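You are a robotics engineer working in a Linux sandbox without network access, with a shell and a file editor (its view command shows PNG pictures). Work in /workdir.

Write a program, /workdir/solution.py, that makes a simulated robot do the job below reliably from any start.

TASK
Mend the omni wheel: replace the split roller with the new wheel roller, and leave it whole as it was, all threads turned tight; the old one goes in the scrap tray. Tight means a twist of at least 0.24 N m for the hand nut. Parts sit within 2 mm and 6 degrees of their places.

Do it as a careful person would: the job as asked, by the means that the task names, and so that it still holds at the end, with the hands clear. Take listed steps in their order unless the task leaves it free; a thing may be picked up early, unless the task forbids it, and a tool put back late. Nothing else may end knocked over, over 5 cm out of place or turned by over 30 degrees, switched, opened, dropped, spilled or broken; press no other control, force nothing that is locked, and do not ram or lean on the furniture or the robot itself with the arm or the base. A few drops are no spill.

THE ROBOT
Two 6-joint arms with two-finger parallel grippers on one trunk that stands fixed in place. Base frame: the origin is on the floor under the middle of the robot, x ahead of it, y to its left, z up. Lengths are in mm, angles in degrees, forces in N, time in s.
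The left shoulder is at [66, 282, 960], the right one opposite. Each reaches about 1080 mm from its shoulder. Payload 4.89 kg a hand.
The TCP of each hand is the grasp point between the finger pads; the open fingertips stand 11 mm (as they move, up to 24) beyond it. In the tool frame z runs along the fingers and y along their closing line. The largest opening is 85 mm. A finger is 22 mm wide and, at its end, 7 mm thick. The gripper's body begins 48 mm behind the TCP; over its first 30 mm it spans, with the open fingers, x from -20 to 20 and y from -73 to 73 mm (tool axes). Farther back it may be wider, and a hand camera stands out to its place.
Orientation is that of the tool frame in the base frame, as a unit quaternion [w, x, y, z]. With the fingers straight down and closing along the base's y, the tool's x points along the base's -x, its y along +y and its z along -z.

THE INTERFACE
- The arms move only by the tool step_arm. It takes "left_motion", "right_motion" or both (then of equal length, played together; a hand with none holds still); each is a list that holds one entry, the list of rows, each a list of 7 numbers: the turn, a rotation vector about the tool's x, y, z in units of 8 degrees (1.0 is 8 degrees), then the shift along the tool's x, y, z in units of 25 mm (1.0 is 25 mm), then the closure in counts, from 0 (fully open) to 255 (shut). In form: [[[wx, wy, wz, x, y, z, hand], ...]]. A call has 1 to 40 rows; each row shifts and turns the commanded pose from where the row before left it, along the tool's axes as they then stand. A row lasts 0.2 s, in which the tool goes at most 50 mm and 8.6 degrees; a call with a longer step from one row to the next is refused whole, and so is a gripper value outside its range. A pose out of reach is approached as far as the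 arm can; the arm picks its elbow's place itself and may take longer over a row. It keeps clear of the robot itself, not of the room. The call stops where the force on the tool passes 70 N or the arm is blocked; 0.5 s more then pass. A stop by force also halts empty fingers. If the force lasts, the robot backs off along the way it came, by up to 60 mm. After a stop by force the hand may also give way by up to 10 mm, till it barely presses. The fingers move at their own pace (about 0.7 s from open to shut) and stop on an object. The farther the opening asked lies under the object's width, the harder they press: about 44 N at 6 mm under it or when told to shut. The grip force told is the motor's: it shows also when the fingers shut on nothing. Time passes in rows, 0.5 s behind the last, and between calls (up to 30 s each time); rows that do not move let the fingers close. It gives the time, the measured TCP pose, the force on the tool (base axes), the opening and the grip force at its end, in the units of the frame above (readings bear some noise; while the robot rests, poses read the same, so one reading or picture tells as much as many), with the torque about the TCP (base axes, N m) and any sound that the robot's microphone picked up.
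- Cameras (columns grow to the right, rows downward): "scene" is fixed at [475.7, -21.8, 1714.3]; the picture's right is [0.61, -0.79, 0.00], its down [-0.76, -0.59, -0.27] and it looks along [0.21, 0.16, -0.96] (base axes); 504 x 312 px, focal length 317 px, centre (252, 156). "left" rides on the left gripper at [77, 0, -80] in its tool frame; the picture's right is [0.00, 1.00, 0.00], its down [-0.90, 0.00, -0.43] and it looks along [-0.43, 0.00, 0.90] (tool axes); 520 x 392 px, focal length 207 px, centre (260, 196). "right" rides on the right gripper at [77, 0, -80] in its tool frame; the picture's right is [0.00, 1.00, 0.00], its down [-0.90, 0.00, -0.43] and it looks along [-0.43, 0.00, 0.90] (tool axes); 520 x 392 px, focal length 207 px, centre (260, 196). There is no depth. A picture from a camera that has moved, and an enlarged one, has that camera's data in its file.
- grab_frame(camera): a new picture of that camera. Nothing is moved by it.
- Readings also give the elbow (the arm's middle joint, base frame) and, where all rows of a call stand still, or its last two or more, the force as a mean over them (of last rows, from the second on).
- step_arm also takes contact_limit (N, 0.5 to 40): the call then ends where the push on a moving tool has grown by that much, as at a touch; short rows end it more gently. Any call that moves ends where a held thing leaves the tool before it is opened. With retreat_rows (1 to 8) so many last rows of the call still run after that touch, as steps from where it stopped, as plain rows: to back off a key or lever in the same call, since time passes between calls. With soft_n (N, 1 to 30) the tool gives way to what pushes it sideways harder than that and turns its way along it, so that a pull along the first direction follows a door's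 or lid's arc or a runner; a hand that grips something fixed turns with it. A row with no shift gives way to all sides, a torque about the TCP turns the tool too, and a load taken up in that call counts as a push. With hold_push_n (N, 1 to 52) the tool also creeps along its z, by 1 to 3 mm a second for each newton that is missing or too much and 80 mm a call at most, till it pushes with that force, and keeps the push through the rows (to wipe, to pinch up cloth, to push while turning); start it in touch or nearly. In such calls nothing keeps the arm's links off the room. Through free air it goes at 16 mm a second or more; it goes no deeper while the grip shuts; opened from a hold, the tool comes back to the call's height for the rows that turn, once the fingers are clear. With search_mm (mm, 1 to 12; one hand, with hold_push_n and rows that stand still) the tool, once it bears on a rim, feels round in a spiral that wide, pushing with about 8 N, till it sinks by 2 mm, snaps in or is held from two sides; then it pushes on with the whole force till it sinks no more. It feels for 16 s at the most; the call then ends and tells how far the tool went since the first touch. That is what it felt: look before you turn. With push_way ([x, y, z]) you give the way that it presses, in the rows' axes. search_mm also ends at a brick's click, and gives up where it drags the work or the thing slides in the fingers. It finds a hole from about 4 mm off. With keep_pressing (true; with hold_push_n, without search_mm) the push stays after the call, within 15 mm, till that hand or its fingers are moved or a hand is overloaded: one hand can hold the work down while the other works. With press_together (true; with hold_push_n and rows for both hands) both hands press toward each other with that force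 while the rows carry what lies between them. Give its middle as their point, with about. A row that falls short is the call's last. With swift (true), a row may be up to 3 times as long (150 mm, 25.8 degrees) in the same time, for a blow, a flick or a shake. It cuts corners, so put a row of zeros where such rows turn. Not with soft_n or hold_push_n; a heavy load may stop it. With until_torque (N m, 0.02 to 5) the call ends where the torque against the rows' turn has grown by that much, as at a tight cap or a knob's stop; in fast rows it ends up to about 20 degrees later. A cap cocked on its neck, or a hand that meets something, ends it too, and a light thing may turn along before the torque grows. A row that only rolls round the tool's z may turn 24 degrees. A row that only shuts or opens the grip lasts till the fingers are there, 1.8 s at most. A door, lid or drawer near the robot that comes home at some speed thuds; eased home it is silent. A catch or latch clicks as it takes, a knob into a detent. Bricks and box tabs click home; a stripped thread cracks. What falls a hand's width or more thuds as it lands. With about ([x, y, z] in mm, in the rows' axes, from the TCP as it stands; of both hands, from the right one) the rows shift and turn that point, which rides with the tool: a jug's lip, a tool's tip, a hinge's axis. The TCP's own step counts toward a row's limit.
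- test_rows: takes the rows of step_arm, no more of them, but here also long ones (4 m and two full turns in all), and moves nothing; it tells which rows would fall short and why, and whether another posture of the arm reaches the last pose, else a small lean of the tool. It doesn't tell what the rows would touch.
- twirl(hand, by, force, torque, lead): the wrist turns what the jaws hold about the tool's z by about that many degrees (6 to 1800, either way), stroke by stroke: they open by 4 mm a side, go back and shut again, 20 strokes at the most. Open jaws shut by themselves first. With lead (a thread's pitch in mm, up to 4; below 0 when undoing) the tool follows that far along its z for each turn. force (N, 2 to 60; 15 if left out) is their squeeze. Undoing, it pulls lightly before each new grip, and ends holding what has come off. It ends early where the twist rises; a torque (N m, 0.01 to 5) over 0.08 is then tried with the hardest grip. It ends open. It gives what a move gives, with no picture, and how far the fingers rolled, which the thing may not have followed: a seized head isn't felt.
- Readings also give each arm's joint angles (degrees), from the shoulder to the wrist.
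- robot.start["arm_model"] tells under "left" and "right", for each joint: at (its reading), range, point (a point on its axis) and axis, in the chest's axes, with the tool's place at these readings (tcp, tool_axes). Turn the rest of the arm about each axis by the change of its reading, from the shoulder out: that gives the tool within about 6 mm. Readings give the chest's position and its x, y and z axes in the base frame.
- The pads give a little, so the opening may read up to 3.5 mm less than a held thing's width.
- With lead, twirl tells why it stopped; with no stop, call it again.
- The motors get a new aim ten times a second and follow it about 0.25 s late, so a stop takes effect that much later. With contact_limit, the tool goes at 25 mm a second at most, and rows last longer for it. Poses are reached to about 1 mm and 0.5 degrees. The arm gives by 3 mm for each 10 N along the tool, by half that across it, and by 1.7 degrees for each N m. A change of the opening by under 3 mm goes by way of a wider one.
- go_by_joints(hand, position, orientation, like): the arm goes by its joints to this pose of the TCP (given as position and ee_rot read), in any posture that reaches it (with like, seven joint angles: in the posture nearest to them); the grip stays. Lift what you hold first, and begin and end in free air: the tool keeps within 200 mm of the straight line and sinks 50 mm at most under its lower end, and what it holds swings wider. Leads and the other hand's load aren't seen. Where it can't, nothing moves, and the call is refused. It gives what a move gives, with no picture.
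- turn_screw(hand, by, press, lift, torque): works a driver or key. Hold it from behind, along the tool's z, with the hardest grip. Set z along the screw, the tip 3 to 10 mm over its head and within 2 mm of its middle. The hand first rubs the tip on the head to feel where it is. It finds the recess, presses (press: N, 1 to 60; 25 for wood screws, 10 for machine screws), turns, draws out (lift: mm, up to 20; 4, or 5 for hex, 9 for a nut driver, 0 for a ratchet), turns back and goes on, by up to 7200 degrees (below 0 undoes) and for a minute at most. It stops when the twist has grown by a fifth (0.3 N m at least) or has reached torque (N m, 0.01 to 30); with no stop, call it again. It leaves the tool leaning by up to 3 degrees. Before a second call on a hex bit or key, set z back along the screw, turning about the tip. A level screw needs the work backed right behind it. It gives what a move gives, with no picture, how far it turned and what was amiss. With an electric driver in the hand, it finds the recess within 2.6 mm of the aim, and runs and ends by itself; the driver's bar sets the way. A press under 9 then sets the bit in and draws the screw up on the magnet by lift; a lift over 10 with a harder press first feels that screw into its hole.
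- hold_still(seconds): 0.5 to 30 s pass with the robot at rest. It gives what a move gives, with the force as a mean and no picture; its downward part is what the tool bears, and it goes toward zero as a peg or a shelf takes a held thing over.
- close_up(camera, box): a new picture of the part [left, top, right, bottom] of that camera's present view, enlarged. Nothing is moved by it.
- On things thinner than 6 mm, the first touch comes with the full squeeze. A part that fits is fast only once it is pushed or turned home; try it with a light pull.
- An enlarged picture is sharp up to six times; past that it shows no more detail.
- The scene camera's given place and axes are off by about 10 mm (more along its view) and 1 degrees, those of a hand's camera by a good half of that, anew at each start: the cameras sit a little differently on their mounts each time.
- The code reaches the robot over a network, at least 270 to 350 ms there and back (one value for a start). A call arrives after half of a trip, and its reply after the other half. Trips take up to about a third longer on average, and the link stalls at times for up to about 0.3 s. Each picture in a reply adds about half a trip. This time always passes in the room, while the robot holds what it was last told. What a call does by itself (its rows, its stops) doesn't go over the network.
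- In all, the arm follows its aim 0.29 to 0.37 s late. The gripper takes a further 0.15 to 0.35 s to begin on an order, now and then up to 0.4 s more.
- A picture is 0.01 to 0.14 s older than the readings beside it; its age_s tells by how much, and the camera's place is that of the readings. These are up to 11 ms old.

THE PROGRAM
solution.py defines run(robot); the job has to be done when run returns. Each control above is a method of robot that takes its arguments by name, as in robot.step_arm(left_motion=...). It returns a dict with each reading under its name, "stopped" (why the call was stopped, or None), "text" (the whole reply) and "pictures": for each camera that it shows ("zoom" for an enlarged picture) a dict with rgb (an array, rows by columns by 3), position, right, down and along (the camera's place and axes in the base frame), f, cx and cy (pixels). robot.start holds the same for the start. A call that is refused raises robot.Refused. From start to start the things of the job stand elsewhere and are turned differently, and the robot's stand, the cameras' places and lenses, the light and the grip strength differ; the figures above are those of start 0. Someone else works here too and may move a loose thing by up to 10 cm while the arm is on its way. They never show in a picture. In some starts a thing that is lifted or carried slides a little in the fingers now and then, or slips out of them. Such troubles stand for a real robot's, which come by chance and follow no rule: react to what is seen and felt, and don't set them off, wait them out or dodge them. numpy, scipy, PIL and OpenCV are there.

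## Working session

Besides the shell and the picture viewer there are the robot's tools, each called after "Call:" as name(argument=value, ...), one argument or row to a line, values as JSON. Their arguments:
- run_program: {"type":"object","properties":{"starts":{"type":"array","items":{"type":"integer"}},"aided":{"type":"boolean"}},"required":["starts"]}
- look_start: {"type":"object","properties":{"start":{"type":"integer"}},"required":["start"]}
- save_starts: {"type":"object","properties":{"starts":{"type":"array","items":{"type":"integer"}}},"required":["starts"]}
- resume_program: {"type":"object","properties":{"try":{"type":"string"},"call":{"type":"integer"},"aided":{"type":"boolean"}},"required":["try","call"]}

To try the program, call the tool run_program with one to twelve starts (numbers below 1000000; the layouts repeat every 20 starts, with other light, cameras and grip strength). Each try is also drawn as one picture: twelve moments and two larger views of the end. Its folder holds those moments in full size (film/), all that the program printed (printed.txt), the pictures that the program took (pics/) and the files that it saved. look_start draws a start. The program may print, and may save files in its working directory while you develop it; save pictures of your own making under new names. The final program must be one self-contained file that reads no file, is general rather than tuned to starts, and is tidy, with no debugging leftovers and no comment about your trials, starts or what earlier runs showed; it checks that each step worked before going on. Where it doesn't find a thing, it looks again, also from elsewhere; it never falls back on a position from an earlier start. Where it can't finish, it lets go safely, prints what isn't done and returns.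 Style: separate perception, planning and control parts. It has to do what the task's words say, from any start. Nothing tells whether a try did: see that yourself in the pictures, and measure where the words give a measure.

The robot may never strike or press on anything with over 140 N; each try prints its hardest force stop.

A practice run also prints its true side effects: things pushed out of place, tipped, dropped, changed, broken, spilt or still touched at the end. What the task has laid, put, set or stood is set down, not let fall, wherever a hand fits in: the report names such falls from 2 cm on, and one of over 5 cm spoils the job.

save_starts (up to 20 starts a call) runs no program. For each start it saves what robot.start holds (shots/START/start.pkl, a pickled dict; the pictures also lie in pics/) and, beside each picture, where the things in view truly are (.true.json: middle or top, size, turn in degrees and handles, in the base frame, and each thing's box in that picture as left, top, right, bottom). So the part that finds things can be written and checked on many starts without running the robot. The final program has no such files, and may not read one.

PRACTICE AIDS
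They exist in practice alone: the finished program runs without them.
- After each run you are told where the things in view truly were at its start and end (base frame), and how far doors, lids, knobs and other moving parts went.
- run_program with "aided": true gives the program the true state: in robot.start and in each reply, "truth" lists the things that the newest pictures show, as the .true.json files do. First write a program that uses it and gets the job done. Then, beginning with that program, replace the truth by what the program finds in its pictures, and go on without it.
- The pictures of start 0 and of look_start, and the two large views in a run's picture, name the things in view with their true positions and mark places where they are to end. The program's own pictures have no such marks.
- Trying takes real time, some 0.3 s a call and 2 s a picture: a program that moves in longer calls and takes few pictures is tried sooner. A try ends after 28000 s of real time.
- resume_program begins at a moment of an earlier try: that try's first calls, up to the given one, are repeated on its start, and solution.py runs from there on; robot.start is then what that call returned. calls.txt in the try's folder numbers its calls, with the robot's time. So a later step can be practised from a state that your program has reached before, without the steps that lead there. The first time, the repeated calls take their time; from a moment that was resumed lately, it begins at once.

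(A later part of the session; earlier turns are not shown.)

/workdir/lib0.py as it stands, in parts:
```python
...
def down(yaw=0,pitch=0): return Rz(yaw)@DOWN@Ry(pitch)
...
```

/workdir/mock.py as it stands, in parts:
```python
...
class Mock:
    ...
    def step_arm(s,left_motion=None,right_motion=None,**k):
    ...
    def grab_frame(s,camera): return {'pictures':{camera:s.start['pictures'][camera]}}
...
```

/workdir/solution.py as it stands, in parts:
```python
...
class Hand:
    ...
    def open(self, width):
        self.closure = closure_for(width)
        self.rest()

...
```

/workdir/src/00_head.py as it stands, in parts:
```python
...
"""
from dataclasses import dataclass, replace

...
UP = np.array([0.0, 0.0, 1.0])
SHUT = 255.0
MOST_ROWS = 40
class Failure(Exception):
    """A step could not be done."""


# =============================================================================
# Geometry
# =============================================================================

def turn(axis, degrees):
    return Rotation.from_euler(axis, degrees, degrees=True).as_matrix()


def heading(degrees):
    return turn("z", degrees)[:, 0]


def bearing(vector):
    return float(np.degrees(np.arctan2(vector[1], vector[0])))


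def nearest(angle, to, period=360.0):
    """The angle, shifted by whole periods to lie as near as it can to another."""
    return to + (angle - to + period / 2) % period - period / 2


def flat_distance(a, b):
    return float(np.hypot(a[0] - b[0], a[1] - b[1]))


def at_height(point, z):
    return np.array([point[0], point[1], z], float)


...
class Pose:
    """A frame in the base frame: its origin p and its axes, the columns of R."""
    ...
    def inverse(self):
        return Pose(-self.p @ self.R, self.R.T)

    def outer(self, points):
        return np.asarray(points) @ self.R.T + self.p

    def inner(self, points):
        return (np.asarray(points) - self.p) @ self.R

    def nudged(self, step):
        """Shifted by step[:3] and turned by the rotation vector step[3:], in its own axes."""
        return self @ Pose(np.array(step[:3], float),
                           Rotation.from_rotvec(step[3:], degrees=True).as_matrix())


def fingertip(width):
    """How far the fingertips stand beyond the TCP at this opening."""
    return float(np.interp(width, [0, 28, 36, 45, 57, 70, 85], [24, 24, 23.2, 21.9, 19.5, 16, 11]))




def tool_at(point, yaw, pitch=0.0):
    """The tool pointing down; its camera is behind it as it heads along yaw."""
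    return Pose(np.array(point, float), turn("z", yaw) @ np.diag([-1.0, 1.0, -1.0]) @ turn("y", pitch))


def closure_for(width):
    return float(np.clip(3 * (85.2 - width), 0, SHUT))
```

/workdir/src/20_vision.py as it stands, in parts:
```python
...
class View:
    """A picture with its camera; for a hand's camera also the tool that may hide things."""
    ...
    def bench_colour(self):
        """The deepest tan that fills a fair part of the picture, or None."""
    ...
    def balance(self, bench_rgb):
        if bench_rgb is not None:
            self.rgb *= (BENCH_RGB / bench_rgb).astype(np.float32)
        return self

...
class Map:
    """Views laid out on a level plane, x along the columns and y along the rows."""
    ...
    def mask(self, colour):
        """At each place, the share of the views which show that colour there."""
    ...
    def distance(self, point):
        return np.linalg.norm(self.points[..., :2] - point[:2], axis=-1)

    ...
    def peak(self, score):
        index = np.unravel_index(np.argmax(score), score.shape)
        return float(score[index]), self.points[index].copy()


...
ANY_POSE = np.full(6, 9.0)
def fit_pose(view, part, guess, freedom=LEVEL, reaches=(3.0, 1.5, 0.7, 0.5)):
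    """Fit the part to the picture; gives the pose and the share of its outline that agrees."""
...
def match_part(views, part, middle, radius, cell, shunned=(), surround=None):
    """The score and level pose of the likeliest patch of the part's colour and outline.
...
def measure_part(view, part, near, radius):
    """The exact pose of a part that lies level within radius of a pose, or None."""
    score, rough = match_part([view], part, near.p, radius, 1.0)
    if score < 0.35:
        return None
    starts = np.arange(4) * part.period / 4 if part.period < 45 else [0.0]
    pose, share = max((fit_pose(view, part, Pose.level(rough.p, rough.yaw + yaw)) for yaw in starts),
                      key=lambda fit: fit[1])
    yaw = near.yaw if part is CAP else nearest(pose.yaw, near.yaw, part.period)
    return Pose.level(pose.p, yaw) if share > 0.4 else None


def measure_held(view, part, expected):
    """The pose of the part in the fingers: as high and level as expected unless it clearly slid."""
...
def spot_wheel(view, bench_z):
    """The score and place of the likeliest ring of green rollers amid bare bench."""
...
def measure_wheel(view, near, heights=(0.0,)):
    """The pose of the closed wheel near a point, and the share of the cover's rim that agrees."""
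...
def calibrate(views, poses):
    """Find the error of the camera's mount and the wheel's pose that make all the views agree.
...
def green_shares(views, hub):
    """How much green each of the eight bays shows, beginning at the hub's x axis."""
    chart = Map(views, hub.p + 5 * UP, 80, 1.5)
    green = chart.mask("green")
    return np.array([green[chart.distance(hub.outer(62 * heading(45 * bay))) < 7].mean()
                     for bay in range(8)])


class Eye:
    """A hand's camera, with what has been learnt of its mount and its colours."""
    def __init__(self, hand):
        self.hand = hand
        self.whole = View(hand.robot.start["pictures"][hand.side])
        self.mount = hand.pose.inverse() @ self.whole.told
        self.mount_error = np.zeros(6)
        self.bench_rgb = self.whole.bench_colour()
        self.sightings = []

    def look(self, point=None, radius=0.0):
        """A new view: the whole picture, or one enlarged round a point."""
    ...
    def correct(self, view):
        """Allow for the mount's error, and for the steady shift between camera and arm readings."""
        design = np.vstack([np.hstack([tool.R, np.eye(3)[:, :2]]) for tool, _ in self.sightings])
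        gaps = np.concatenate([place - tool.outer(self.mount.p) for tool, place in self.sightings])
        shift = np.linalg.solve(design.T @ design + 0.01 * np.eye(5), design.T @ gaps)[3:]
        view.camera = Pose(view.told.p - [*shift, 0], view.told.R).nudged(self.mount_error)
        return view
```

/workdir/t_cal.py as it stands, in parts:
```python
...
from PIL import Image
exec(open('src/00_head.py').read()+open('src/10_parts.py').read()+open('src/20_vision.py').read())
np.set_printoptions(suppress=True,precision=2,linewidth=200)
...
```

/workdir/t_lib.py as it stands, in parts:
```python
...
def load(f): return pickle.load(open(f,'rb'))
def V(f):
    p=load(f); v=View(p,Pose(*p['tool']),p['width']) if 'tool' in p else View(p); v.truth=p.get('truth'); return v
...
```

```bash
cd /workdir && python - <<'E'
s=open('src/00_head.py').read()
s=s.replace('''    """A step could not be done."""
''','''    """A step could not be done."""


class Mishap(Exception):
    """A part slipped or did not get to its place; it has to be found and taken again."""
''')
s=s.replace('''    def nudged(self, step):''','''    def shifted(self, offset):
        return Pose(self.p + offset, self.R)

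    def no_lower_than(self, z):
        return Pose(at_height(self.p, max(self.p[2], z)), self.R)

    def nudged(self, step):''')
s=s.replace('''def at_height(point, z):''','''def passing_distance(start, end, point):
    """How near the straight way from start to end comes to a point, seen from above."""
    way = at_height(end - start, 0)
    return flat_distance(start + way * np.clip((point - start) @ way / (way @ way + 1e-9), 0, 1), point)


def at_height(point, z):''')
open('src/00_head.py','w').write(s)
E
cat > src/30_plan.py <<'E'

# =============================================================================
# Planning
# =============================================================================

USUAL_BENCH_Z = 740.0    # where the search for the wheel begins
HIGH_Z = 1095.0          # the hands are over everything that stands on the bench
STACK = (CAP, NUT, SPROCKET, COVER)
WHEEL_TOUR = ((150, 0, 50, 230), (150, 0, 0, 180), (60, 0, 0, 180), (0, 20, -30, 190),
              (-30, 0, 0, 180), (-120, 0, 0, 180), (-120, -10, -50, 230))


def viewpoint(hand, point, swing, pitch, aside, distance):
    """The tool pose from which the camera looks at the point; swing is from the easy yaw."""
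    yaw = hand.easy_yaw(point) + hand.sign * swing
    axes = tool_at(point, yaw, pitch).R
    camera = point + aside * heading(yaw + 90) - distance * axes @ [-0.431, 0, 0.902]
    return Pose(camera - axes @ [77, 0, -80], axes)


def parking_pose(hand):
    return tool_at([420, 400 * hand.sign, HIGH_Z], 0)


def grasp_pose(hand, part, pose):
    """Where the tool takes the part: a roller across its barrel, the nut by two lobes a side."""
    yaw = hand.easy_yaw(pose.p)
    if part.shape is BARREL:
        yaw = nearest(pose.yaw, yaw, 180)
    elif part is NUT:
        yaw = nearest(pose.yaw + NUT.period / 2, yaw, NUT.period)
    return tool_at(pose.p + part.grip * UP, yaw)


def hold_down_pose(helper, hub):
    """The helper leans in from its side, its open fingertips on the cover beside the sprocket."""
    yaw = -45.0 * helper.sign
    axes = tool_at(hub.p, yaw, -47).R
    return Pose(hub.p + 7.5 * UP - 8 * heading(yaw) - axes @ [11, 0, fingertip(HOLD_DOWN_WIDTH)], axes)


def choose_spots(views, hand, wheel, things, parts):
    """For each part a place on bare bench near the wheel, with room for the hand all round.

    things are (point, radius) pairs of the low things known. Whatever else isn't bench may be
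    tall or may be the bench's edge, and gets a wider berth.
    """
    chart = Map(views, wheel, 420, 4.0)
    bare = ndimage.binary_closing(chart.mask("bench") > 0.4, iterations=1)
    room = np.full(bare.shape, np.inf)
    for point, radius in things:
        bare |= chart.distance(point) < radius + 18
        room = np.minimum(room, chart.distance(point) - radius)
    berth = ndimage.distance_transform_edt(bare) * chart.cell
    reach = chart.distance(hand.base)
    effort = 0.05 * chart.distance(wheel) + np.maximum(400 - reach, 0) + np.maximum(reach - 880, 0)
    spots = {}
    for part in sorted(parts, key=lambda part: -part.radius):
        spare = np.minimum(berth - max(80, part.radius + 25), room - max(52, part.radius + 15))
        _, spots[part] = chart.peak(np.minimum(spare, 8) - effort)
        room = np.minimum(room, chart.distance(spots[part]) - part.radius)
    return spots
E
sed -i 's/^STACK = .*/HOLD_DOWN_WIDTH = 64.0\nSTACK = (CAP, NUT, SPROCKET, COVER)/' src/30_plan.py
cat > src/40_hand.py <<'E'

# =============================================================================
# Control
# =============================================================================

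class Hand:
    """One arm with its gripper. It keeps the newest readings."""

    def __init__(self, robot, side):
        self.robot, self.side = robot, side
        self.sign = 1 if side == "left" else -1
        self.base = np.array([60.0, 420.0 * self.sign, 0.0])
        self.load = None
        self.note(robot.start)
        self.closure = closure_for(self.width)

    def note(self, reply):
        side = self.side
        w, x, y, z = reply[f"{side}_ee_rot"]
        self.pose = Pose(np.array(reply[f"{side}_position"], float),
                         Rotation.from_quat([x, y, z, w]).as_matrix())
        self.width = reply[f"{side}_width"]
        self.force = np.array(reply[f"{side}_ft_force"])
        self.twist = reply[f"{side}_ft_torque"][2]
        self.stopped = reply["stopped"]

    def easy_yaw(self, point):
        """The yaw that puts the wrist in the middle of its range over this point."""
        lean = np.degrees(np.arcsin(133 / flat_distance(point, self.base)))
        return bearing(point - self.base) + self.sign * lean

    def yaw_at(self, pose):
        return nearest(bearing(pose.R[:, 1]) - 90, self.easy_yaw(pose.p))

    @property
    def yaw(self):
        return self.yaw_at(self.pose)

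    def play(self, rows, **options):
        rows = [[*map(float, row), self.closure] for row in rows]
        self.note(self.robot.step_arm(**{f"{self.side}_motion": [rows]}, **options))
        if self.load and self.width < self.load.width - 9:
            lost, self.load = self.load, None
            raise Mishap(f"the {lost.name} is not in the fingers")

    def rows_through(self, poses):
        steps = [a.inverse() @ b for a, b in zip([self.pose, *poses], poses)]
        return [[*Rotation.from_matrix(s.R).as_rotvec(degrees=True) / 8, *s.p / 25] for s in steps]

    def line(self, start, end, stride):
        """Poses from start to end; the yaw goes round the way that the wrist allows."""
        swing = self.yaw_at(end) - self.yaw_at(start)
        lean = Rotation.from_matrix((turn("z", swing) @ start.R).T @ end.R).as_rotvec(degrees=True)
        count = int(max(np.linalg.norm(end.p - start.p) / stride,
                        np.hypot(swing, np.linalg.norm(lean)) / 8.2)) + 1
        return [Pose(start.p + t * (end.p - start.p), turn("z", t * swing) @ start.R)
                .nudged([0, 0, 0, *t * lean]) for t in np.arange(1, count + 1) / count]

    def move(self, *waypoints):
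        """Go through the waypoints in straight lines and come to rest."""
        poses = []
        for start, end in zip([self.pose, *waypoints], waypoints):
            poses += self.line(start, end, 30.0 if self.load else 45.0) + [end]
        poses.append(waypoints[-1])
        for first in range(0, len(poses), MOST_ROWS):
            self.play(self.rows_through(poses[first:first + MOST_ROWS]))
            if self.stopped:
                raise Failure(f"the {self.side} arm was held up: {self.stopped}")
        if np.linalg.norm(self.pose.p - waypoints[-1].p) > 20:
            raise Failure(f"the {self.side} arm can't reach {waypoints[-1].p.round()}")

    def feel_to(self, target, newtons=5):
        """Go slowly to the target; tells whether something was touched on the way."""
        self.play(self.rows_through(self.line(self.pose, target, 5.0)[:MOST_ROWS]), contact_limit=newtons)
        return bool(self.stopped)

    def settle(self, target):
        """Take out the last millimetre or two; rows under a held push run true."""
        for _ in range(3):
            self.play(self.rows_through(self.line(self.pose, target, 5.0)), hold_push_n=1)
            if flat_distance(self.pose.p, target.p) < 0.45 and abs(self.pose.p[2] - target.p[2]) < 0.9:
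                return

    def press(self, newtons, rows, line=None, way=-UP, **options):
        """Creep up or down, at 0.4 mm a row for each newton, till the push is that strong.

        It first lines up over the pose given as line, or else gives way to what pushes it aside.
        """
        line = line or self.pose.shifted(0.15 * self.force)
        poses = self.line(self.pose, Pose(at_height(line.p, self.pose.p[2]), line.R), 5.0)
        poses = (poses + poses[-1:] * rows)[:MOST_ROWS]
        self.play(self.rows_through(poses), hold_push_n=newtons,
                  push_way=[float(c) for c in way @ self.pose.R], **options)

    def creep(self, distance, newtons, line=None):
        """Press on for as long as it takes to rise by that distance, or to sink if it's negative."""
        self.press(newtons, int(abs(distance) / (0.4 * newtons)) + 3, line, np.sign(distance) * UP)

    def rest(self, rows=1, **options):
        self.play([[0] * 6] * rows, **options)

    def roll(self, degrees, rate, **options):
        """Turn about the upright tool, anticlockwise from above, by rate degrees a row."""
        count = int(abs(degrees) / rate) + 1
        self.play([[0, 0, -degrees / count / 8, 0, 0, 0]] * count, **options)

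    def set_opening(self, width):
        """The fingers go to this opening during the next move."""
        self.load, self.closure = None, closure_for(width)

    def release(self, width):
        """Ease off any push, then open."""
        self.press(1, 3)
        self.set_opening(width)
        self.rest()

    def grip(self, part):
        self.load, self.closure = part, SHUT
        self.rest()
        if abs(self.width - part.width) > 3.5:
            raise Mishap(f"the fingers didn't close on the {part.name}")
E
cat > src/50_job.py <<'E'

# =============================================================================
# The job
# =============================================================================

HOVER = 42.0             # the tool looks at a part from this far over its grasp
STROKE = 300.0           # the nut's turn with each grip
TIGHT = 0.38             # the twist aimed for, well over the 0.24 N m asked
TRIES = 4


class Job:
    """The steps of the repair, with what is known of the bench."""

    def __init__(self, robot):
        self.robot = robot
        self.hands = [Hand(robot, "left"), Hand(robot, "right")]
        self.eyes = {hand: Eye(hand) for hand in self.hands}
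        self.hand, self.helper = self.hands
        self.hub = None          # its x axis passes through the split roller's bay
        self.where = {}          # each thing's pose as last known
        self.held = None         # the pose of the worker's load in its tool frame
        self.holding_down = False

    def steps(self):
        return [("find the wheel, the new roller and the tray", self.survey),
                *((f"take off the {part.name}", partial(self.lay_aside, part)) for part in STACK),
                ("put the split roller in the scrap tray", partial(self.shift, OLD_ROLLER, self.scrap)),
                ("fit the new roller", partial(self.shift, NEW_ROLLER, self.fit_roller)),
                ("put back the cover", partial(self.shift, COVER, self.fit_on_square)),
                ("put back the sprocket", partial(self.shift, SPROCKET, self.fit_on_square)),
                ("screw the hand nut tight", partial(self.shift, NUT, self.fit_nut)),
                ("push on the hub cap", partial(self.shift, CAP, self.fit_cap)),
                ("check the wheel and the tray", self.final_check)]

    @property
    def eye(self):
        return self.eyes[self.hand]

    @property
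    def bench_z(self):
        return self.hub.p[2] - HUB_HEIGHT

    def seat(self, part):
        return self.hub @ part.seat

    def on_wheel(self, part):
        return flat_distance(self.where[part].p, self.seat(part).p) < 6

    # --- looking -------------------------------------------------------------

    def wheel_sightings(self):
        """Likely places of the wheel: from the first pictures, then from other viewpoints."""
        def scene(reply):
            view = View(reply["pictures"]["scene"])
            return view.balance(view.bench_colour())

        def likely(views):
            found = sorted((spot_wheel(view, USUAL_BENCH_Z) for view in views), key=lambda item: -item[0])
            return [point for score, point in found if score > 0.55]

        yield from likely([scene(self.robot.start)])
        yield from likely([eye.look() for eye in self.eyes.values()])
        for hand, other in zip(self.hands, self.hands[::-1]):
            for x, y in ((500, 300), (700, 150), (500, 0)):
                other.move(parking_pose(other))
                hand.move(tool_at([x, y * hand.sign, HIGH_Z], 0))
                yield from likely([self.eyes[hand].look(), scene(self.robot.grab_frame(camera="scene"))])

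    def find_wheel(self):
        for hand in self.hands:
            hand.move(hand.pose.no_lower_than(HIGH_Z))
        for point in self.wheel_sightings():
            self.hand, self.helper = self.hands if point[1] > -150 else self.hands[::-1]
            self.helper.move(parking_pose(self.helper))
            self.hand.move(viewpoint(self.hand, point, 150, 10, 0, 440))
            self.eye.look()
            pose, share = measure_wheel(self.eye.look(point, 135), point, (-40, -20, 0, 20, 40))
            if share > 0.5:
                return pose
        raise Failure("the wheel is nowhere to be seen")

    def survey(self):
        """Find the wheel, learn the camera's mount from views all round it, find the split roller."""
        self.hub = self.find_wheel()
        for _ in range(2):
            views, poses = [], []
            for station in WHEEL_TOUR:
                self.hand.move(viewpoint(self.hand, self.hub.p + 25 * UP, *station))
                view = self.eye.look(self.hub.p, 100)
                pose, share = measure_wheel(view, self.hub.p, (-12, 0, 12))
                if share > 0.5:
                    views.append(view)
                    poses.append(pose)
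            if len(views) < 5:
                continue
            error, hub, share = calibrate([self.eye.correct(view) for view in views], poses)
            greens = green_shares(views, hub)
            if share > 0.6 and np.min(greens) < 0.3 and np.sort(greens)[1] > 0.5:
                self.eye.mount_error = error
                self.hub = hub @ Pose.level([0, 0, 0], 45 * np.argmin(greens))
                self.where = {part: self.seat(part) for part in (*STACK, OLD_ROLLER)}
                for part in (NEW_ROLLER, TRAY):
                    self.where[part] = self.search(part, self.hub.p)
                return
        raise Failure("the wheel and its split roller can't be made out")

    def overlook(self, point):
        """Two whole pictures from high over a point of the bench, taken from opposite sides."""
        swings = sorted((-90, 90), key=lambda swing: abs(
            self.hand.easy_yaw(point) + self.hand.sign * swing - self.hand.yaw))
        views = []
        for swing in swings:
            self.travel(viewpoint(self.hand, at_height(point, self.bench_z), swing, 10, 0, 470))
            views.append(self.eye.look())
        return views

    def pick_out(self, views, part, near):
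        """The part's rough pose on the bench if the views show it, else None."""
        height = CRADLE_HEIGHT if part is NEW_ROLLER else part.underside
        shunned = [(self.hub.p, HUB.radius + 8)] + [(pose.p, other.radius) for other, pose in self.where.items()
                                                    if other.colour == part.colour and other is not part]
        score, pose = match_part(views, part, at_height(near, self.bench_z + height), 330, 2.5,
                                 shunned, "bench")
        return pose if score > 0.35 else None

    def search(self, part, near):
        """Seek a thing on the bench, from over the place where it should be and then all round."""
        around = [self.hub.p + 160 * heading(angle) for angle in (180, 90, 270, 0)]
        for point in (near, self.hub.p, *around):
            pose = self.pick_out(self.overlook(point), part, point)
            if pose:
                return pose
        raise Failure(f"the {part.name} is nowhere to be seen")

    def locate(self, part):
        """Hover over a part that lies loose and measure it; follow it if it has been moved."""
        for _ in range(6):
            guess = self.where[part]
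            self.travel(grasp_pose(self.hand, part, guess).shifted(HOVER * UP))
            pose = measure_part(self.eye.look(guess.p, part.radius + 28), part, guess, 22)
            self.where[part] = pose or self.search(part, guess.p)
            if pose and flat_distance(pose.p, guess.p) < 6 and abs(nearest(pose.yaw - guess.yaw, 0)) < 15:
                return
        raise Failure(f"the {part.name} can't be made out")

    def measure_hub(self, view):
        rim = COVER if self.on_wheel(COVER) else HUB
        pose, share = fit_pose(view, rim, self.hub, reaches=(4.0, 2.0, 1.0, 0.5))
        if share > 0.35:
            self.hub = Pose.level(at_height(pose.p, self.hub.p[2]), pose.yaw)
        return share > 0.35

    def look_at_wheel(self):
        """A view from over the wheel, which also renews the hub's pose."""
        for swing in (0, 90, -90):
            self.travel(viewpoint(self.hand, self.hub.p + 25 * UP, swing, 0, 0, 185))
            view = self.eye.look(self.hub.p + 5 * UP, 88)
            if self.measure_hub(view):
                return view
        raise Failure("the wheel is not on its stand as it was")

    def free_spot(self, part):
        """A place for the part on the bench as it now is, with room left for those to follow."""
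        views = self.overlook(self.hub.p)
        for thing in (NEW_ROLLER, TRAY):
            self.where[thing] = self.pick_out(views, thing, self.hub.p) or self.where[thing]
        things = [(self.hub.p, HUB.radius)] + [
            (pose.p, CRADLE_RADIUS if thing is NEW_ROLLER else thing.radius) for thing, pose in self.where.items()]
        waiting = [other for other in STACK if other is part or self.on_wheel(other)]
        return choose_spots(views, self.hand, at_height(self.hub.p, self.bench_z), things, waiting)[part]

    # --- taking --------------------------------------------------------------

    def travel(self, target):
        """Go up, across and down. A load is carried low unless it has to pass over the shaft."""
        start = self.hand.pose
        low = self.hand.load and passing_distance(start.p, target.p, self.hub.p) > 55
        level = self.hub.p[2] + (60 if low else 108)
        if flat_distance(start.p, target.p) < 8:
            level = min(level, start.p[2])
        self.hand.move(start.no_lower_than(level), target.no_lower_than(level), target)

    def shift(self, part, put):
        """Take a part and put it in its next place; after a mishap find it and begin again."""
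        for _ in range(TRIES):
            try:
                self.take(part)
                put(part)
                return
            except Mishap as mishap:
                print(f"{mishap}; looking for it")
                self.recover(part)
        raise Failure(f"the {part.name} keeps getting away")

    def recover(self, part):
        self.hand.set_opening(part.opening)
        self.hand.rest(2)
        self.let_wheel_go()
        if self.held:
            self.where[part] = Pose.level(at_height(self.hand.pose.p, self.bench_z + part.underside),
                                          (self.hand.pose @ self.held).yaw)
            self.held = None

    def take(self, part):
        self.hand.set_opening(part.opening)
        if not self.on_wheel(part):
            self.locate(part)
            self.grasp(part, grasp_pose(self.hand, part, self.where[part]))
            self.hand.creep(12, 6)
        elif part is CAP:
            self.pull_cap()
        elif part is NUT:
            self.unscrew_nut()
        else:
            self.look_at_wheel()
            self.where[part] = self.seat(part)
            self.grasp(part, grasp_pose(self.hand, part, self.where[part]))
            self.lift_clear(part)

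    def grasp(self, part, pose):
        self.travel(pose.shifted(HOVER * UP))
        if self.hand.feel_to(pose.shifted(UP)) and self.hand.pose.p[2] > pose.p[2] + 3:
            raise Mishap(f"something is in the way of the {part.name}")
        self.hand.settle(pose)
        self.hand.grip(part)
        self.held = self.hand.pose.inverse() @ self.where[part]

    def clearance(self, part):
        """How far over its seat a part is clear of the wheel."""
        return 28.0 if part.shape is BARREL else SHAFT_LENGTH + 7 - part.seat.p[2]

    def height_over(self, pose):
        return (self.hand.pose @ self.held).p[2] - pose.p[2]

    def lift_clear(self, part):
        self.hand.creep(max(self.clearance(part) - self.height_over(self.seat(part)), 1), 6)
        if self.hand.force[2] < -3:
            raise Failure(f"the {part.name} sticks to the wheel")

    def hold_wheel_down(self):
        helper, pose = self.helper, hold_down_pose(self.helper, self.hub)
        back = -heading(helper.yaw_at(pose))
        self.travel(tool_at(at_height(self.hub.p, 1000), bearing(back)))
        helper.set_opening(HOLD_DOWN_WIDTH)
        self.holding_down = True
        helper.move(pose.shifted(170 * back + 230 * UP), pose.shifted(45 * back + 85 * UP),
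                    pose.shifted(14 * UP))
        helper.settle(pose.shifted(8 * UP))
        helper.creep(-10, 4)
        helper.press(18, 5, keep_pressing=True)
        if helper.force[2] < 12 or abs(helper.pose.p[2] - pose.p[2]) > 4:
            raise Mishap("the helping hand is not on the cover")
        return bearing(back)

    def let_wheel_go(self):
        if not self.holding_down:
            return
        helper, pose = self.helper, hold_down_pose(self.helper, self.hub)
        back = -heading(helper.yaw_at(pose))
        self.hand.move(self.hand.pose.no_lower_than(self.hub.p[2] + 125))
        for _ in range(4):       # the pads spring back as they come free, which stops the call
            if helper.pose.p[2] < pose.p[2] + 10:
                helper.play(helper.rows_through(helper.line(helper.pose, pose.shifted(16 * UP), 8.0)))
        helper.move(pose.shifted(90 * back + 45 * UP), pose.shifted(200 * back + 250 * UP), parking_pose(helper))
        self.holding_down = False

    def pull_cap(self):
        self.look_at_wheel()
        self.where[CAP] = self.seat(CAP)
        self.grasp(CAP, tool_at(self.seat(CAP).p + CAP.grip * UP, self.hold_wheel_down()))
        for newtons in (14, 18, 20):
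            self.hand.press(newtons, 6, way=UP)
            if self.height_over(self.seat(CAP)) > 9:
                return self.let_wheel_go()
        raise Failure("the hub cap won't come off")

    def regrip_nut(self, end):
        """Take the nut anew with the wrist at one end (1 or -1) of its range."""
        hand, nut = self.hand, self.where[NUT]
        yaw = nearest(nut.yaw + NUT.period / 2, hand.easy_yaw(nut.p) + end * STROKE / 2, NUT.period)
        if hand.load:
            hand.release(NUT.opening)
        hand.roll(yaw - hand.yaw, 23)
        hand.settle(tool_at(nut.p + NUT.grip * UP, yaw))
        hand.grip(NUT)
        self.held = hand.pose.inverse() @ Pose.level(nut.p, hand.yaw - NUT.period / 2)

    def turn_nut(self, degrees, rate, **options):
        """Turn it and follow it along the thread; gives how far it rose."""
        before = self.hand.pose.p[2]
        self.hand.roll(degrees, rate, **options)
        rose = self.hand.pose.p[2] - before
        height = np.clip(self.where[NUT].p[2] + rose - self.seat(NUT).p[2], 0, THREAD_LENGTH + 2)
        self.where[NUT] = Pose.level(self.seat(NUT).p + height * UP, self.hand.yaw - NUT.period / 2)
        return rose

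    def unscrew_nut(self):
        hand = self.hand
        self.look_at_wheel()
        nut = measure_part(self.eye.look(self.where[NUT].p, 40), NUT, self.where[NUT], 6)
        if nut is None:
            raise Failure("the hand nut can't be made out")
        self.where[NUT] = Pose.level(at_height(self.hub.p, nut.p[2]), nut.yaw)
        over = grasp_pose(hand, NUT, self.where[NUT])
        self.travel(over.shifted(HOVER * UP))
        hand.feel_to(over)
        for _ in range(14):
            self.regrip_nut(-1)
            rose = self.turn_nut(STROKE, 22, hold_push_n=2)
            if rose < 0.7 or self.height_over(self.seat(NUT)) > THREAD_LENGTH:
                before = hand.pose.p[2]
                hand.creep(4, 2)         # too weak a pull to lift the wheel
                if hand.pose.p[2] > before + 2.5:
                    return self.lift_clear(NUT)
        raise Failure("the hand nut won't come off")

    # --- putting -------------------------------------------------------------

    def bring(self, part, target, clear):
        """Carry the part to clear over the target, see how it sits in the fingers, and give the
        tool pose that puts it there."""
        hand = self.hand
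        for _ in range(3):
            self.travel((target @ self.held.inverse()).shifted(clear * UP))
            expected = hand.pose @ self.held
            seen = measure_held(self.eye.look(expected.p + part.waist * UP, part.radius + 14), part, expected)
            self.held = hand.pose.inverse() @ seen
            if np.linalg.norm(seen.p - expected.p) < 2.5 and (expected.inverse() @ seen).tilt < 3:
                break
        return target @ self.held.inverse()

    def lower(self, goal, newtons):
        """Let the load down to the goal until it bears; gives how far short of it that was."""
        for _ in range(3):
            self.hand.creep(min(goal.p[2] - self.hand.pose.p[2], 0) - 2, newtons, goal)
            if self.hand.force[2] > 0.4 * newtons or self.hand.pose.p[2] < goal.p[2] - 8:
                break
        return self.hand.pose.p[2] - goal.p[2]

    def let_go(self, part):
        pose = self.hand.pose @ self.held
        self.hand.release(part.opening)
        self.where[part], self.held = Pose.level(pose.p, pose.yaw), None

    def carried_pose(self, point):
        """The level pose that the load has at this point when the wrist is at ease."""
        return Pose.level(point, (tool_at(point, self.hand.easy_yaw(point)) @ self.held).yaw)

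    def lay_aside(self, part):
        self.shift(part, partial(self.set_down, self.free_spot(part)))

    def set_down(self, spot, part):
        target = self.carried_pose(spot + part.underside * UP)
        if self.lower(self.bring(part, target, 22), 4) > 5:
            self.hand.creep(25, 6)
            return self.set_down(self.free_spot(part), part)
        self.let_go(part)
        self.where[part] = Pose.level(at_height(self.where[part].p, target.p[2]), self.where[part].yaw)
        self.locate(part)

    def tray_view(self):
        """A view of the tray, which also renews its pose."""
        for _ in range(4):
            tray = self.where[TRAY]
            self.travel(viewpoint(self.hand, tray.p + 15 * UP, 0, -15, 0, 200))
            view = self.eye.look(tray.p, 130)
            score, pose = match_part([view], TRAY, tray.p, 60, 2.0)
            self.where[TRAY] = pose if score > 0.5 else self.search(TRAY, tray.p)
            if score > 0.5 and flat_distance(pose.p, tray.p) < 25:
                return view
        raise Failure("the scrap tray can't be made out")

    def scrap_in_tray(self):
        view = self.tray_view()
        floor = self.where[TRAY].p + (TRAY_FLOOR + OLD_ROLLER.underside) * UP
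        return match_part([view], OLD_ROLLER, floor, 45, 1.0)[0] > 0.25

    def scrap(self, part):
        self.tray_view()
        tray = self.where[TRAY]
        point = tray.p + (TRAY_FLOOR + part.underside) * UP
        yaw = nearest(tray.yaw + 90, self.carried_pose(point).yaw, 180)
        if self.lower(self.bring(part, Pose.level(point, yaw), 30), 4) > 8:
            self.hand.creep(20, 6)
            return self.scrap(part)
        self.let_go(part)
        if not self.scrap_in_tray():
            raise Mishap("the split roller is not in the tray")

    def fit_roller(self, part):
        """Lower it into the forks; where its barrel or pins meet them, try a little to the side."""
        misses = {"along": iter((1, -1, 2, -2, 3, -3)), "across": iter((0.8, -0.8, 1.6, -1.6))}
        offset = {"along": 0, "across": 0}

        def seat():
            yaw = nearest(self.seat(part).yaw, self.carried_pose(self.seat(part).p).yaw, 180)
            return Pose.level(self.seat(part).outer([offset["along"], offset["across"], 0]), yaw)

        while None not in offset.values():
            self.bring(part, seat(), self.clearance(part))
            self.measure_hub(self.eye.look(self.hub.outer([25, 0, 0]), 75))
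            short = self.lower(seat() @ self.held.inverse(), 2.5)
            if short < 2.5:
                self.let_go(part)
                return self.confirm(part)
            way = "along" if short > 8 else "across"
            offset[way] = next(misses[way], None)
            self.lift_clear(part)
        raise Failure("the new roller won't go into its forks")

    def slide_on(self, part, seat, allowed):
        """Lower a part over the shaft; tells whether it sank to within allowed of its seat."""
        goal = self.bring(part, seat, self.clearance(part))
        if self.lower(goal, 6) > allowed:
            self.hand.rest(10, hold_push_n=8, search_mm=3)
        if self.height_over(seat) > allowed:
            self.lift_clear(part)
            return False
        return True

    def fit_on_square(self, part):
        """The cover or the sprocket. It goes back turned as it was; failing that, a step further."""
        for yaw in (0, 0, *np.arange(part.period, 90, part.period)):
            yaw = nearest(self.hub.yaw + yaw, self.carried_pose(self.hub.p).yaw, 90)
            if self.slide_on(part, Pose.level(self.seat(part).p, yaw), 2.5):
                self.let_go(part)
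                return self.confirm(part)
        raise Failure(f"the {part.name} won't go on the shaft")

    def fit_nut(self, part):
        if not any(self.slide_on(part, self.carried_pose(self.seat(part).p), THREAD_LENGTH + 3)
                   for _ in range(TRIES)):
            raise Failure("the hand nut won't go on the shaft")
        nut = self.hand.pose @ self.held
        self.where[NUT] = Pose.level(at_height(self.hub.p, nut.p[2]), nut.yaw)
        for _ in range(14):
            self.regrip_nut(1)
            self.turn_nut(-STROKE, 12, hold_push_n=4, until_torque=0.15)
            if self.hand.stopped and self.tighten():
                self.let_go(part)
                return self.confirm(part)
        self.let_go(part)
        raise Mishap("the hand nut doesn't take the thread")

    def tighten(self):
        """Turn on in small steps; tells whether the nut is tight, not just turning stiffly."""
        hand, tight_readings = self.hand, 0
        for step in range(25):
            if hand.yaw < hand.easy_yaw(hand.pose.p) - 168 or (step > 8 and hand.twist < 0.1):
                return False
            self.turn_nut(-2.5, 1.5)
            if hand.twist > 0.25 and self.where[NUT].p[2] > self.seat(NUT).p[2] + 4.5:
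                self.let_go(NUT)
                raise Mishap("the hand nut jams on the thread")
            tight_readings += hand.twist > TIGHT
            if tight_readings == 2:
                return True
        return False

    def fit_cap(self, part):
        seat = self.seat(part)
        for _ in range(TRIES):
            self.lower(self.bring(part, self.carried_pose(seat.p), self.clearance(part)), 4)
            for _ in range(2):
                self.hand.press(20, 8)
                if self.height_over(seat) < 2:
                    self.let_go(part)
                    return self.confirm(part)
            self.lift_clear(part)
        raise Failure("the hub cap won't snap on")

    def confirm(self, part):
        """See that a part just fitted sits in its place."""
        self.look_at_wheel()
        seat = self.seat(part)
        pose = measure_part(self.eye.look(seat.p + part.waist * UP, part.radius + 20), part, seat, 6)
        if pose is None or flat_distance(pose.p, seat.p) > 2.2:
            raise Mishap(f"the {part.name} doesn't sit right")
        self.where[part] = pose

    def final_check(self):
        if np.min(green_shares([self.look_at_wheel()], self.hub)) < 0.3:
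            raise Failure("a roller is missing from the wheel")
        if not self.scrap_in_tray():
            self.shift(OLD_ROLLER, self.scrap)

    def withdraw(self):
        """Set down whatever is still held, and take both hands away."""
        def lay_down():
            part = self.hand.load
            if part and self.held and self.hand.force[2] < 1 and not self.on_wheel(part):
                self.set_down(self.where[part].p - part.underside * UP, part)

        def open_up():
            if self.hand.load:
                self.lower(self.hand.pose.shifted(-60 * UP), 3)
                self.hand.release(self.hand.load.opening)

        def rise():
            self.hand.move(self.hand.pose.no_lower_than(HIGH_Z), parking_pose(self.hand))

        for action in (lay_down, open_up, self.let_wheel_go, rise):
            try:
                action()
            except (Failure, Mishap, self.robot.Refused) as trouble:
                print(f"while withdrawing: {trouble}")


def run(robot):
    job = Job(robot)
    to_do = job.steps()
    try:
        while to_do:
            to_do[0][1]()
            print(f"done: {to_do.pop(0)[0]}")
    except (Failure, Mishap, robot.Refused) as trouble:
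        print(f"stopped because {trouble}")
        print("not done: " + "; ".join(name for name, _ in to_do))
    job.withdraw()
E
sed -i 's/^from dataclasses import dataclass, replace/from dataclasses import dataclass, replace\nfrom functools import partial/' src/00_head.py
python - <<'E'
s=open('/workdir/src/20_vision.py').read()
s=s.replace('''    score, rough = match_part([view], part, near.p, radius, 1.0)
    if score < 0.35:
        return None
    starts = np.arange(4) * part.period / 4 if part.period < 45 else [0.0]
    pose, share = max((fit_pose(view, part, Pose.level(rough.p, rough.yaw + yaw)) for yaw in starts),
                      key=lambda fit: fit[1])
''','''    score, rough = match_part([view], part, near.p, radius, 1.0)
    yaws = np.arange(4) * part.period / 4 if part.period < 45 else [0.0]
    guesses = [near] + [Pose.level(rough.p, rough.yaw + yaw) for yaw in yaws if score > 0.3]
    pose, share = max((fit_pose(view, part, guess) for guess in guesses), key=lambda fit: fit[1])
''')
open('/workdir/src/20_vision.py','w').write(s)
E
cat > t4.py <<'E'
exec(''.join(open(f).read() for f in ['t_lib.py','src/40_hand.py']))
d='runs/016_start1/'; off=np.array([-.48,.75,0]); s0=V(d+'s0.pkl'); bc=s0.bench_colour(); print(bc)
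def get(n,x=np.zeros(6)):
    v=V(d+n+'.pkl').balance(bc); v.camera=v.told.shifted(off).nudged(x); return v
t=time.time(); print('far',*[(p.p,p.yaw,q) for p,q in [measure_wheel(get('s0'),np.array([670,30,767.]),(-40,-20,0,20,40))]],time.time()-t)
vs=[get(f'v{i}') for i in (0,2,3,4,5)]; t=time.time(); R=[measure_wheel(v,np.array([690,10,767.]),(-12,0,12)) for v in vs]; print([round(q,2) for p,q in R],time.time()-t)
x,hub,q=calibrate(vs,[p for p,_ in R]); print(x,hub.p,hub.yaw,q,green_shares(vs,hub),time.time()-t)
hub=hub@Pose.level([0,0,0],45*np.argmin(green_shares(vs,hub))); bz=hub.p[2]-27
s=get('s0',x)
for P,h in((NEW_ROLLER,17),(TRAY,0)):
    t=time.time(); sc,p=match_part([s],P,at_height(hub.p,bz+h),330,2.5,[(hub.p,80)],'bench'); print(P.name,round(sc,2),p.p,p.yaw,time.time()-t)
class H: base=np.array([60,420,0.])
print({k.name:v for k,v in choose_spots([s],H,at_height(hub.p,bz),[(hub.p,71),(np.array([827,3,0]),33),(np.array([595,-122,0]),71)],STACK).items()})
for n,P,g in [('cap2_hover',CAP,[620,130,bz]),('nut2_hover',NUT,[575,80,bz]),('spr2_hover',SPROCKET,[515,35,bz]),('cov2_hover',COVER,[705,170,bz]),('new_hover',NEW_ROLLER,[820,8,bz+17]),('old_hover',OLD_ROLLER,[624,12,bz+24]),('new_done',NEW_ROLLER,[624,12,bz+24]),('nut_hover',NUT,hub.p+34*UP),('end',CAP,hub.p+49.5*UP),('spr_hover',SPROCKET,hub.p+18*UP),('cov_hover',COVER,hub.p)]:
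    v=get(n,x); t=time.time(); g=Pose.level(g,90 if 'old' in n else 0); p=measure_part(v,P,g,22); print(n,round(match_part([v],P,g.p,22,1.)[0],2),p and (p.p,round(p.yaw,1),round(fit_pose(v,P,p)[1],2)),round(time.time()-t,2))
for n in ('hub','old_hover','new_over','new_done'):
    p,q=fit_pose(get(n,x),HUB,hub,reaches=(4,2,1,.5)); print(n,p.p,round(p.yaw,2),round(q,2))
for n,P,y in [('cap_up',CAP,0),('cap2_over',CAP,0),('nut_up',NUT,105),('nut2_over',NUT,105),('spr_up',SPROCKET,-133),('spr2_over',SPROCKET,-133),('cov_up',COVER,-133),('cov2_over',COVER,-133),('new_up',NEW_ROLLER,60),('new_over',NEW_ROLLER,90),('old_up',OLD_ROLLER,90)]:
    v=get(n,x); T=[t for t in v.truth if t['name'].split()[-1]==P.name.split()[-1] and flat_distance(t['centre'],v.tool.p)<8 and t['centre'][2]>770][0]
    c=np.array(T['centre']); c[2]=c[2] if P.shape is BARREL else c[2]-T['size'][2]/2; e=Pose.level(c+[0,0,bz-740],y); t=time.time()
    k=fit_pose(v,P,e); f=fit_pose(v,P,e,ANY_POSE); m=measure_held(v,P,e)
    print(n,'kept',v.tool.inner(k[0].p),round(k[1],2),'free',v.tool.inner(f[0].p),round(f[0].tilt,1),round(f[1],2),'->',m.p-e.p,round(time.time()-t,2))
E
python t4.py
```

```text
[158.78 125.78  86.  ]
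far (array([682.88,   8.95, 767.89]), 0.44764992521719715, 0.963276836158192) 0.608271598815918
[0.91, 0.93, 0.96, 0.92, 0.94] 1.8088369369506836
[ 0.84  1.13  0.75 -0.46  0.25  0.19] [685.95  14.25 767.53] 0.33913599580520487 0.9355185384202042 [1. 1. 1. 1. 0. 1. 1. 1.] 1.9701597690582275
new roller 0.8 [827.15   5.46 757.53] 48.00000000000001 0.24726080894470215
scrap tray 0.88 [ 595.38 -123.81  740.53] 12.0 0.4580545425415039
{'cover': array([741.95, 162.25, 740.53]), 'sprocket': array([557.95,  42.25, 740.53]), 'hand nut': array([501.95, -25.75, 740.53]), 'hub cap': array([625.95, 122.25, 740.53])}
cap2_hover 0.97 (array([626.18, 123.83, 740.53]), 0.0, 1.0) 0.11
nut2_hover 0.84 (array([571.57,  88.34, 740.52]), 8.2, 0.91) 0.18
spr2_hover 0.93 (array([520.19,  29.97, 740.52]), 2.2, 0.89) 0.2
cov2_hover 0.92 (array([699.4 , 175.86, 740.52]), 2.3, 0.97) 0.49
new_hover 0.96 (array([827.45,   3.03, 757.53]), 60.6, 0.8) 0.2
old_hover 0.76 (array([623.7 ,  12.15, 764.53]), 92.0, 0.48) 0.22
new_done 0.94 (array([623.79,  12.77, 764.53]), -88.3, 0.79) 0.21
nut_hover 0.73 (array([686.14,  14.16, 801.53]), -14.5, 0.8) 0.21
end 0.93 (array([686.17,  14.24, 817.03]), 0.0, 1.0) 0.09
spr_hover 0.59 (array([685.8 ,  14.14, 785.52]), 2.1, 0.77) 0.17
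cov_hover 0.9 (array([685.87,  14.06, 767.53]), 2.1, 0.96) 0.53
hub [685.99  14.02 767.53] -177.93 0.84
old_hover [685.9   14.37 767.53] -177.9 0.78
new_over [685.79  14.67 767.53] -177.79 0.51
new_done [685.54  14.46 767.53] -178.1 0.84
cap_up kept [ 0.36 -0.22 22.67] 0.37 free [ 2.08 -0.26 18.29] 6.1 0.46 -> [0.36 1.   1.85] 0.17
cap2_over kept [-0.39 -0.13 28.17] 0.7 free [-1.25 -0.15 29.21] 0.5 0.7 -> [-0.94  0.33 -0.  ] 0.14
nut_up kept [-0.07  0.05 20.27] 0.59 free [-0.35  0.18 20.72] 0.7 0.61 -> [-0.4  -0.01 -0.  ] 0.14
nut2_over kept [-2.02 -0.06 25.67] 0.65 free [-2.26 -0.07 26.07] 0.1 0.65 -> [-0.02  0.17 -0.  ] 0.13
spr_up kept [ 0.23  0.22 27.88] 0.65 free [-0.27  0.01 28.09] 2.5 0.62 -> [-0.49  0.11 -0.  ] 0.16
spr2_over kept [ 0.83  0.08 27.57] 0.67 free [ 0.31 -0.03 27.72] 2.5 0.75 -> [ 0.54 -0.32 -0.  ] 0.15
cov_up kept [ 0.46  0.19 30.57] 0.57 free [ 0.75  0.15 30.46] 1.2 0.76 -> [ 0.5  -0.49  0.01] 0.18
cov2_over kept [ 2.15 -0.15 32.57] 0.53 free [ 1.58  0.2  33.4 ] 0.4 0.72 -> [-0.62 -0.1  -0.  ] 0.17
new_up kept [-1.26  0.33 20.78] 0.64 free [-0.87  0.32 20.12] 2.2 0.65 -> [-0.3  -0.17  0.  ] 0.14
new_over kept [-0.62 -0.25 20.48] 0.59 free [-0.48 -0.34 21.24] 9.3 0.33 -> [-0.47  0.44 -0.  ] 0.18
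old_up kept [-2.12 -0.31 19.96] 0.34 free [10.56 -0.37  2.7 ] 31.1 0.37 -> [0.66 0.17 0.  ] 0.18
```

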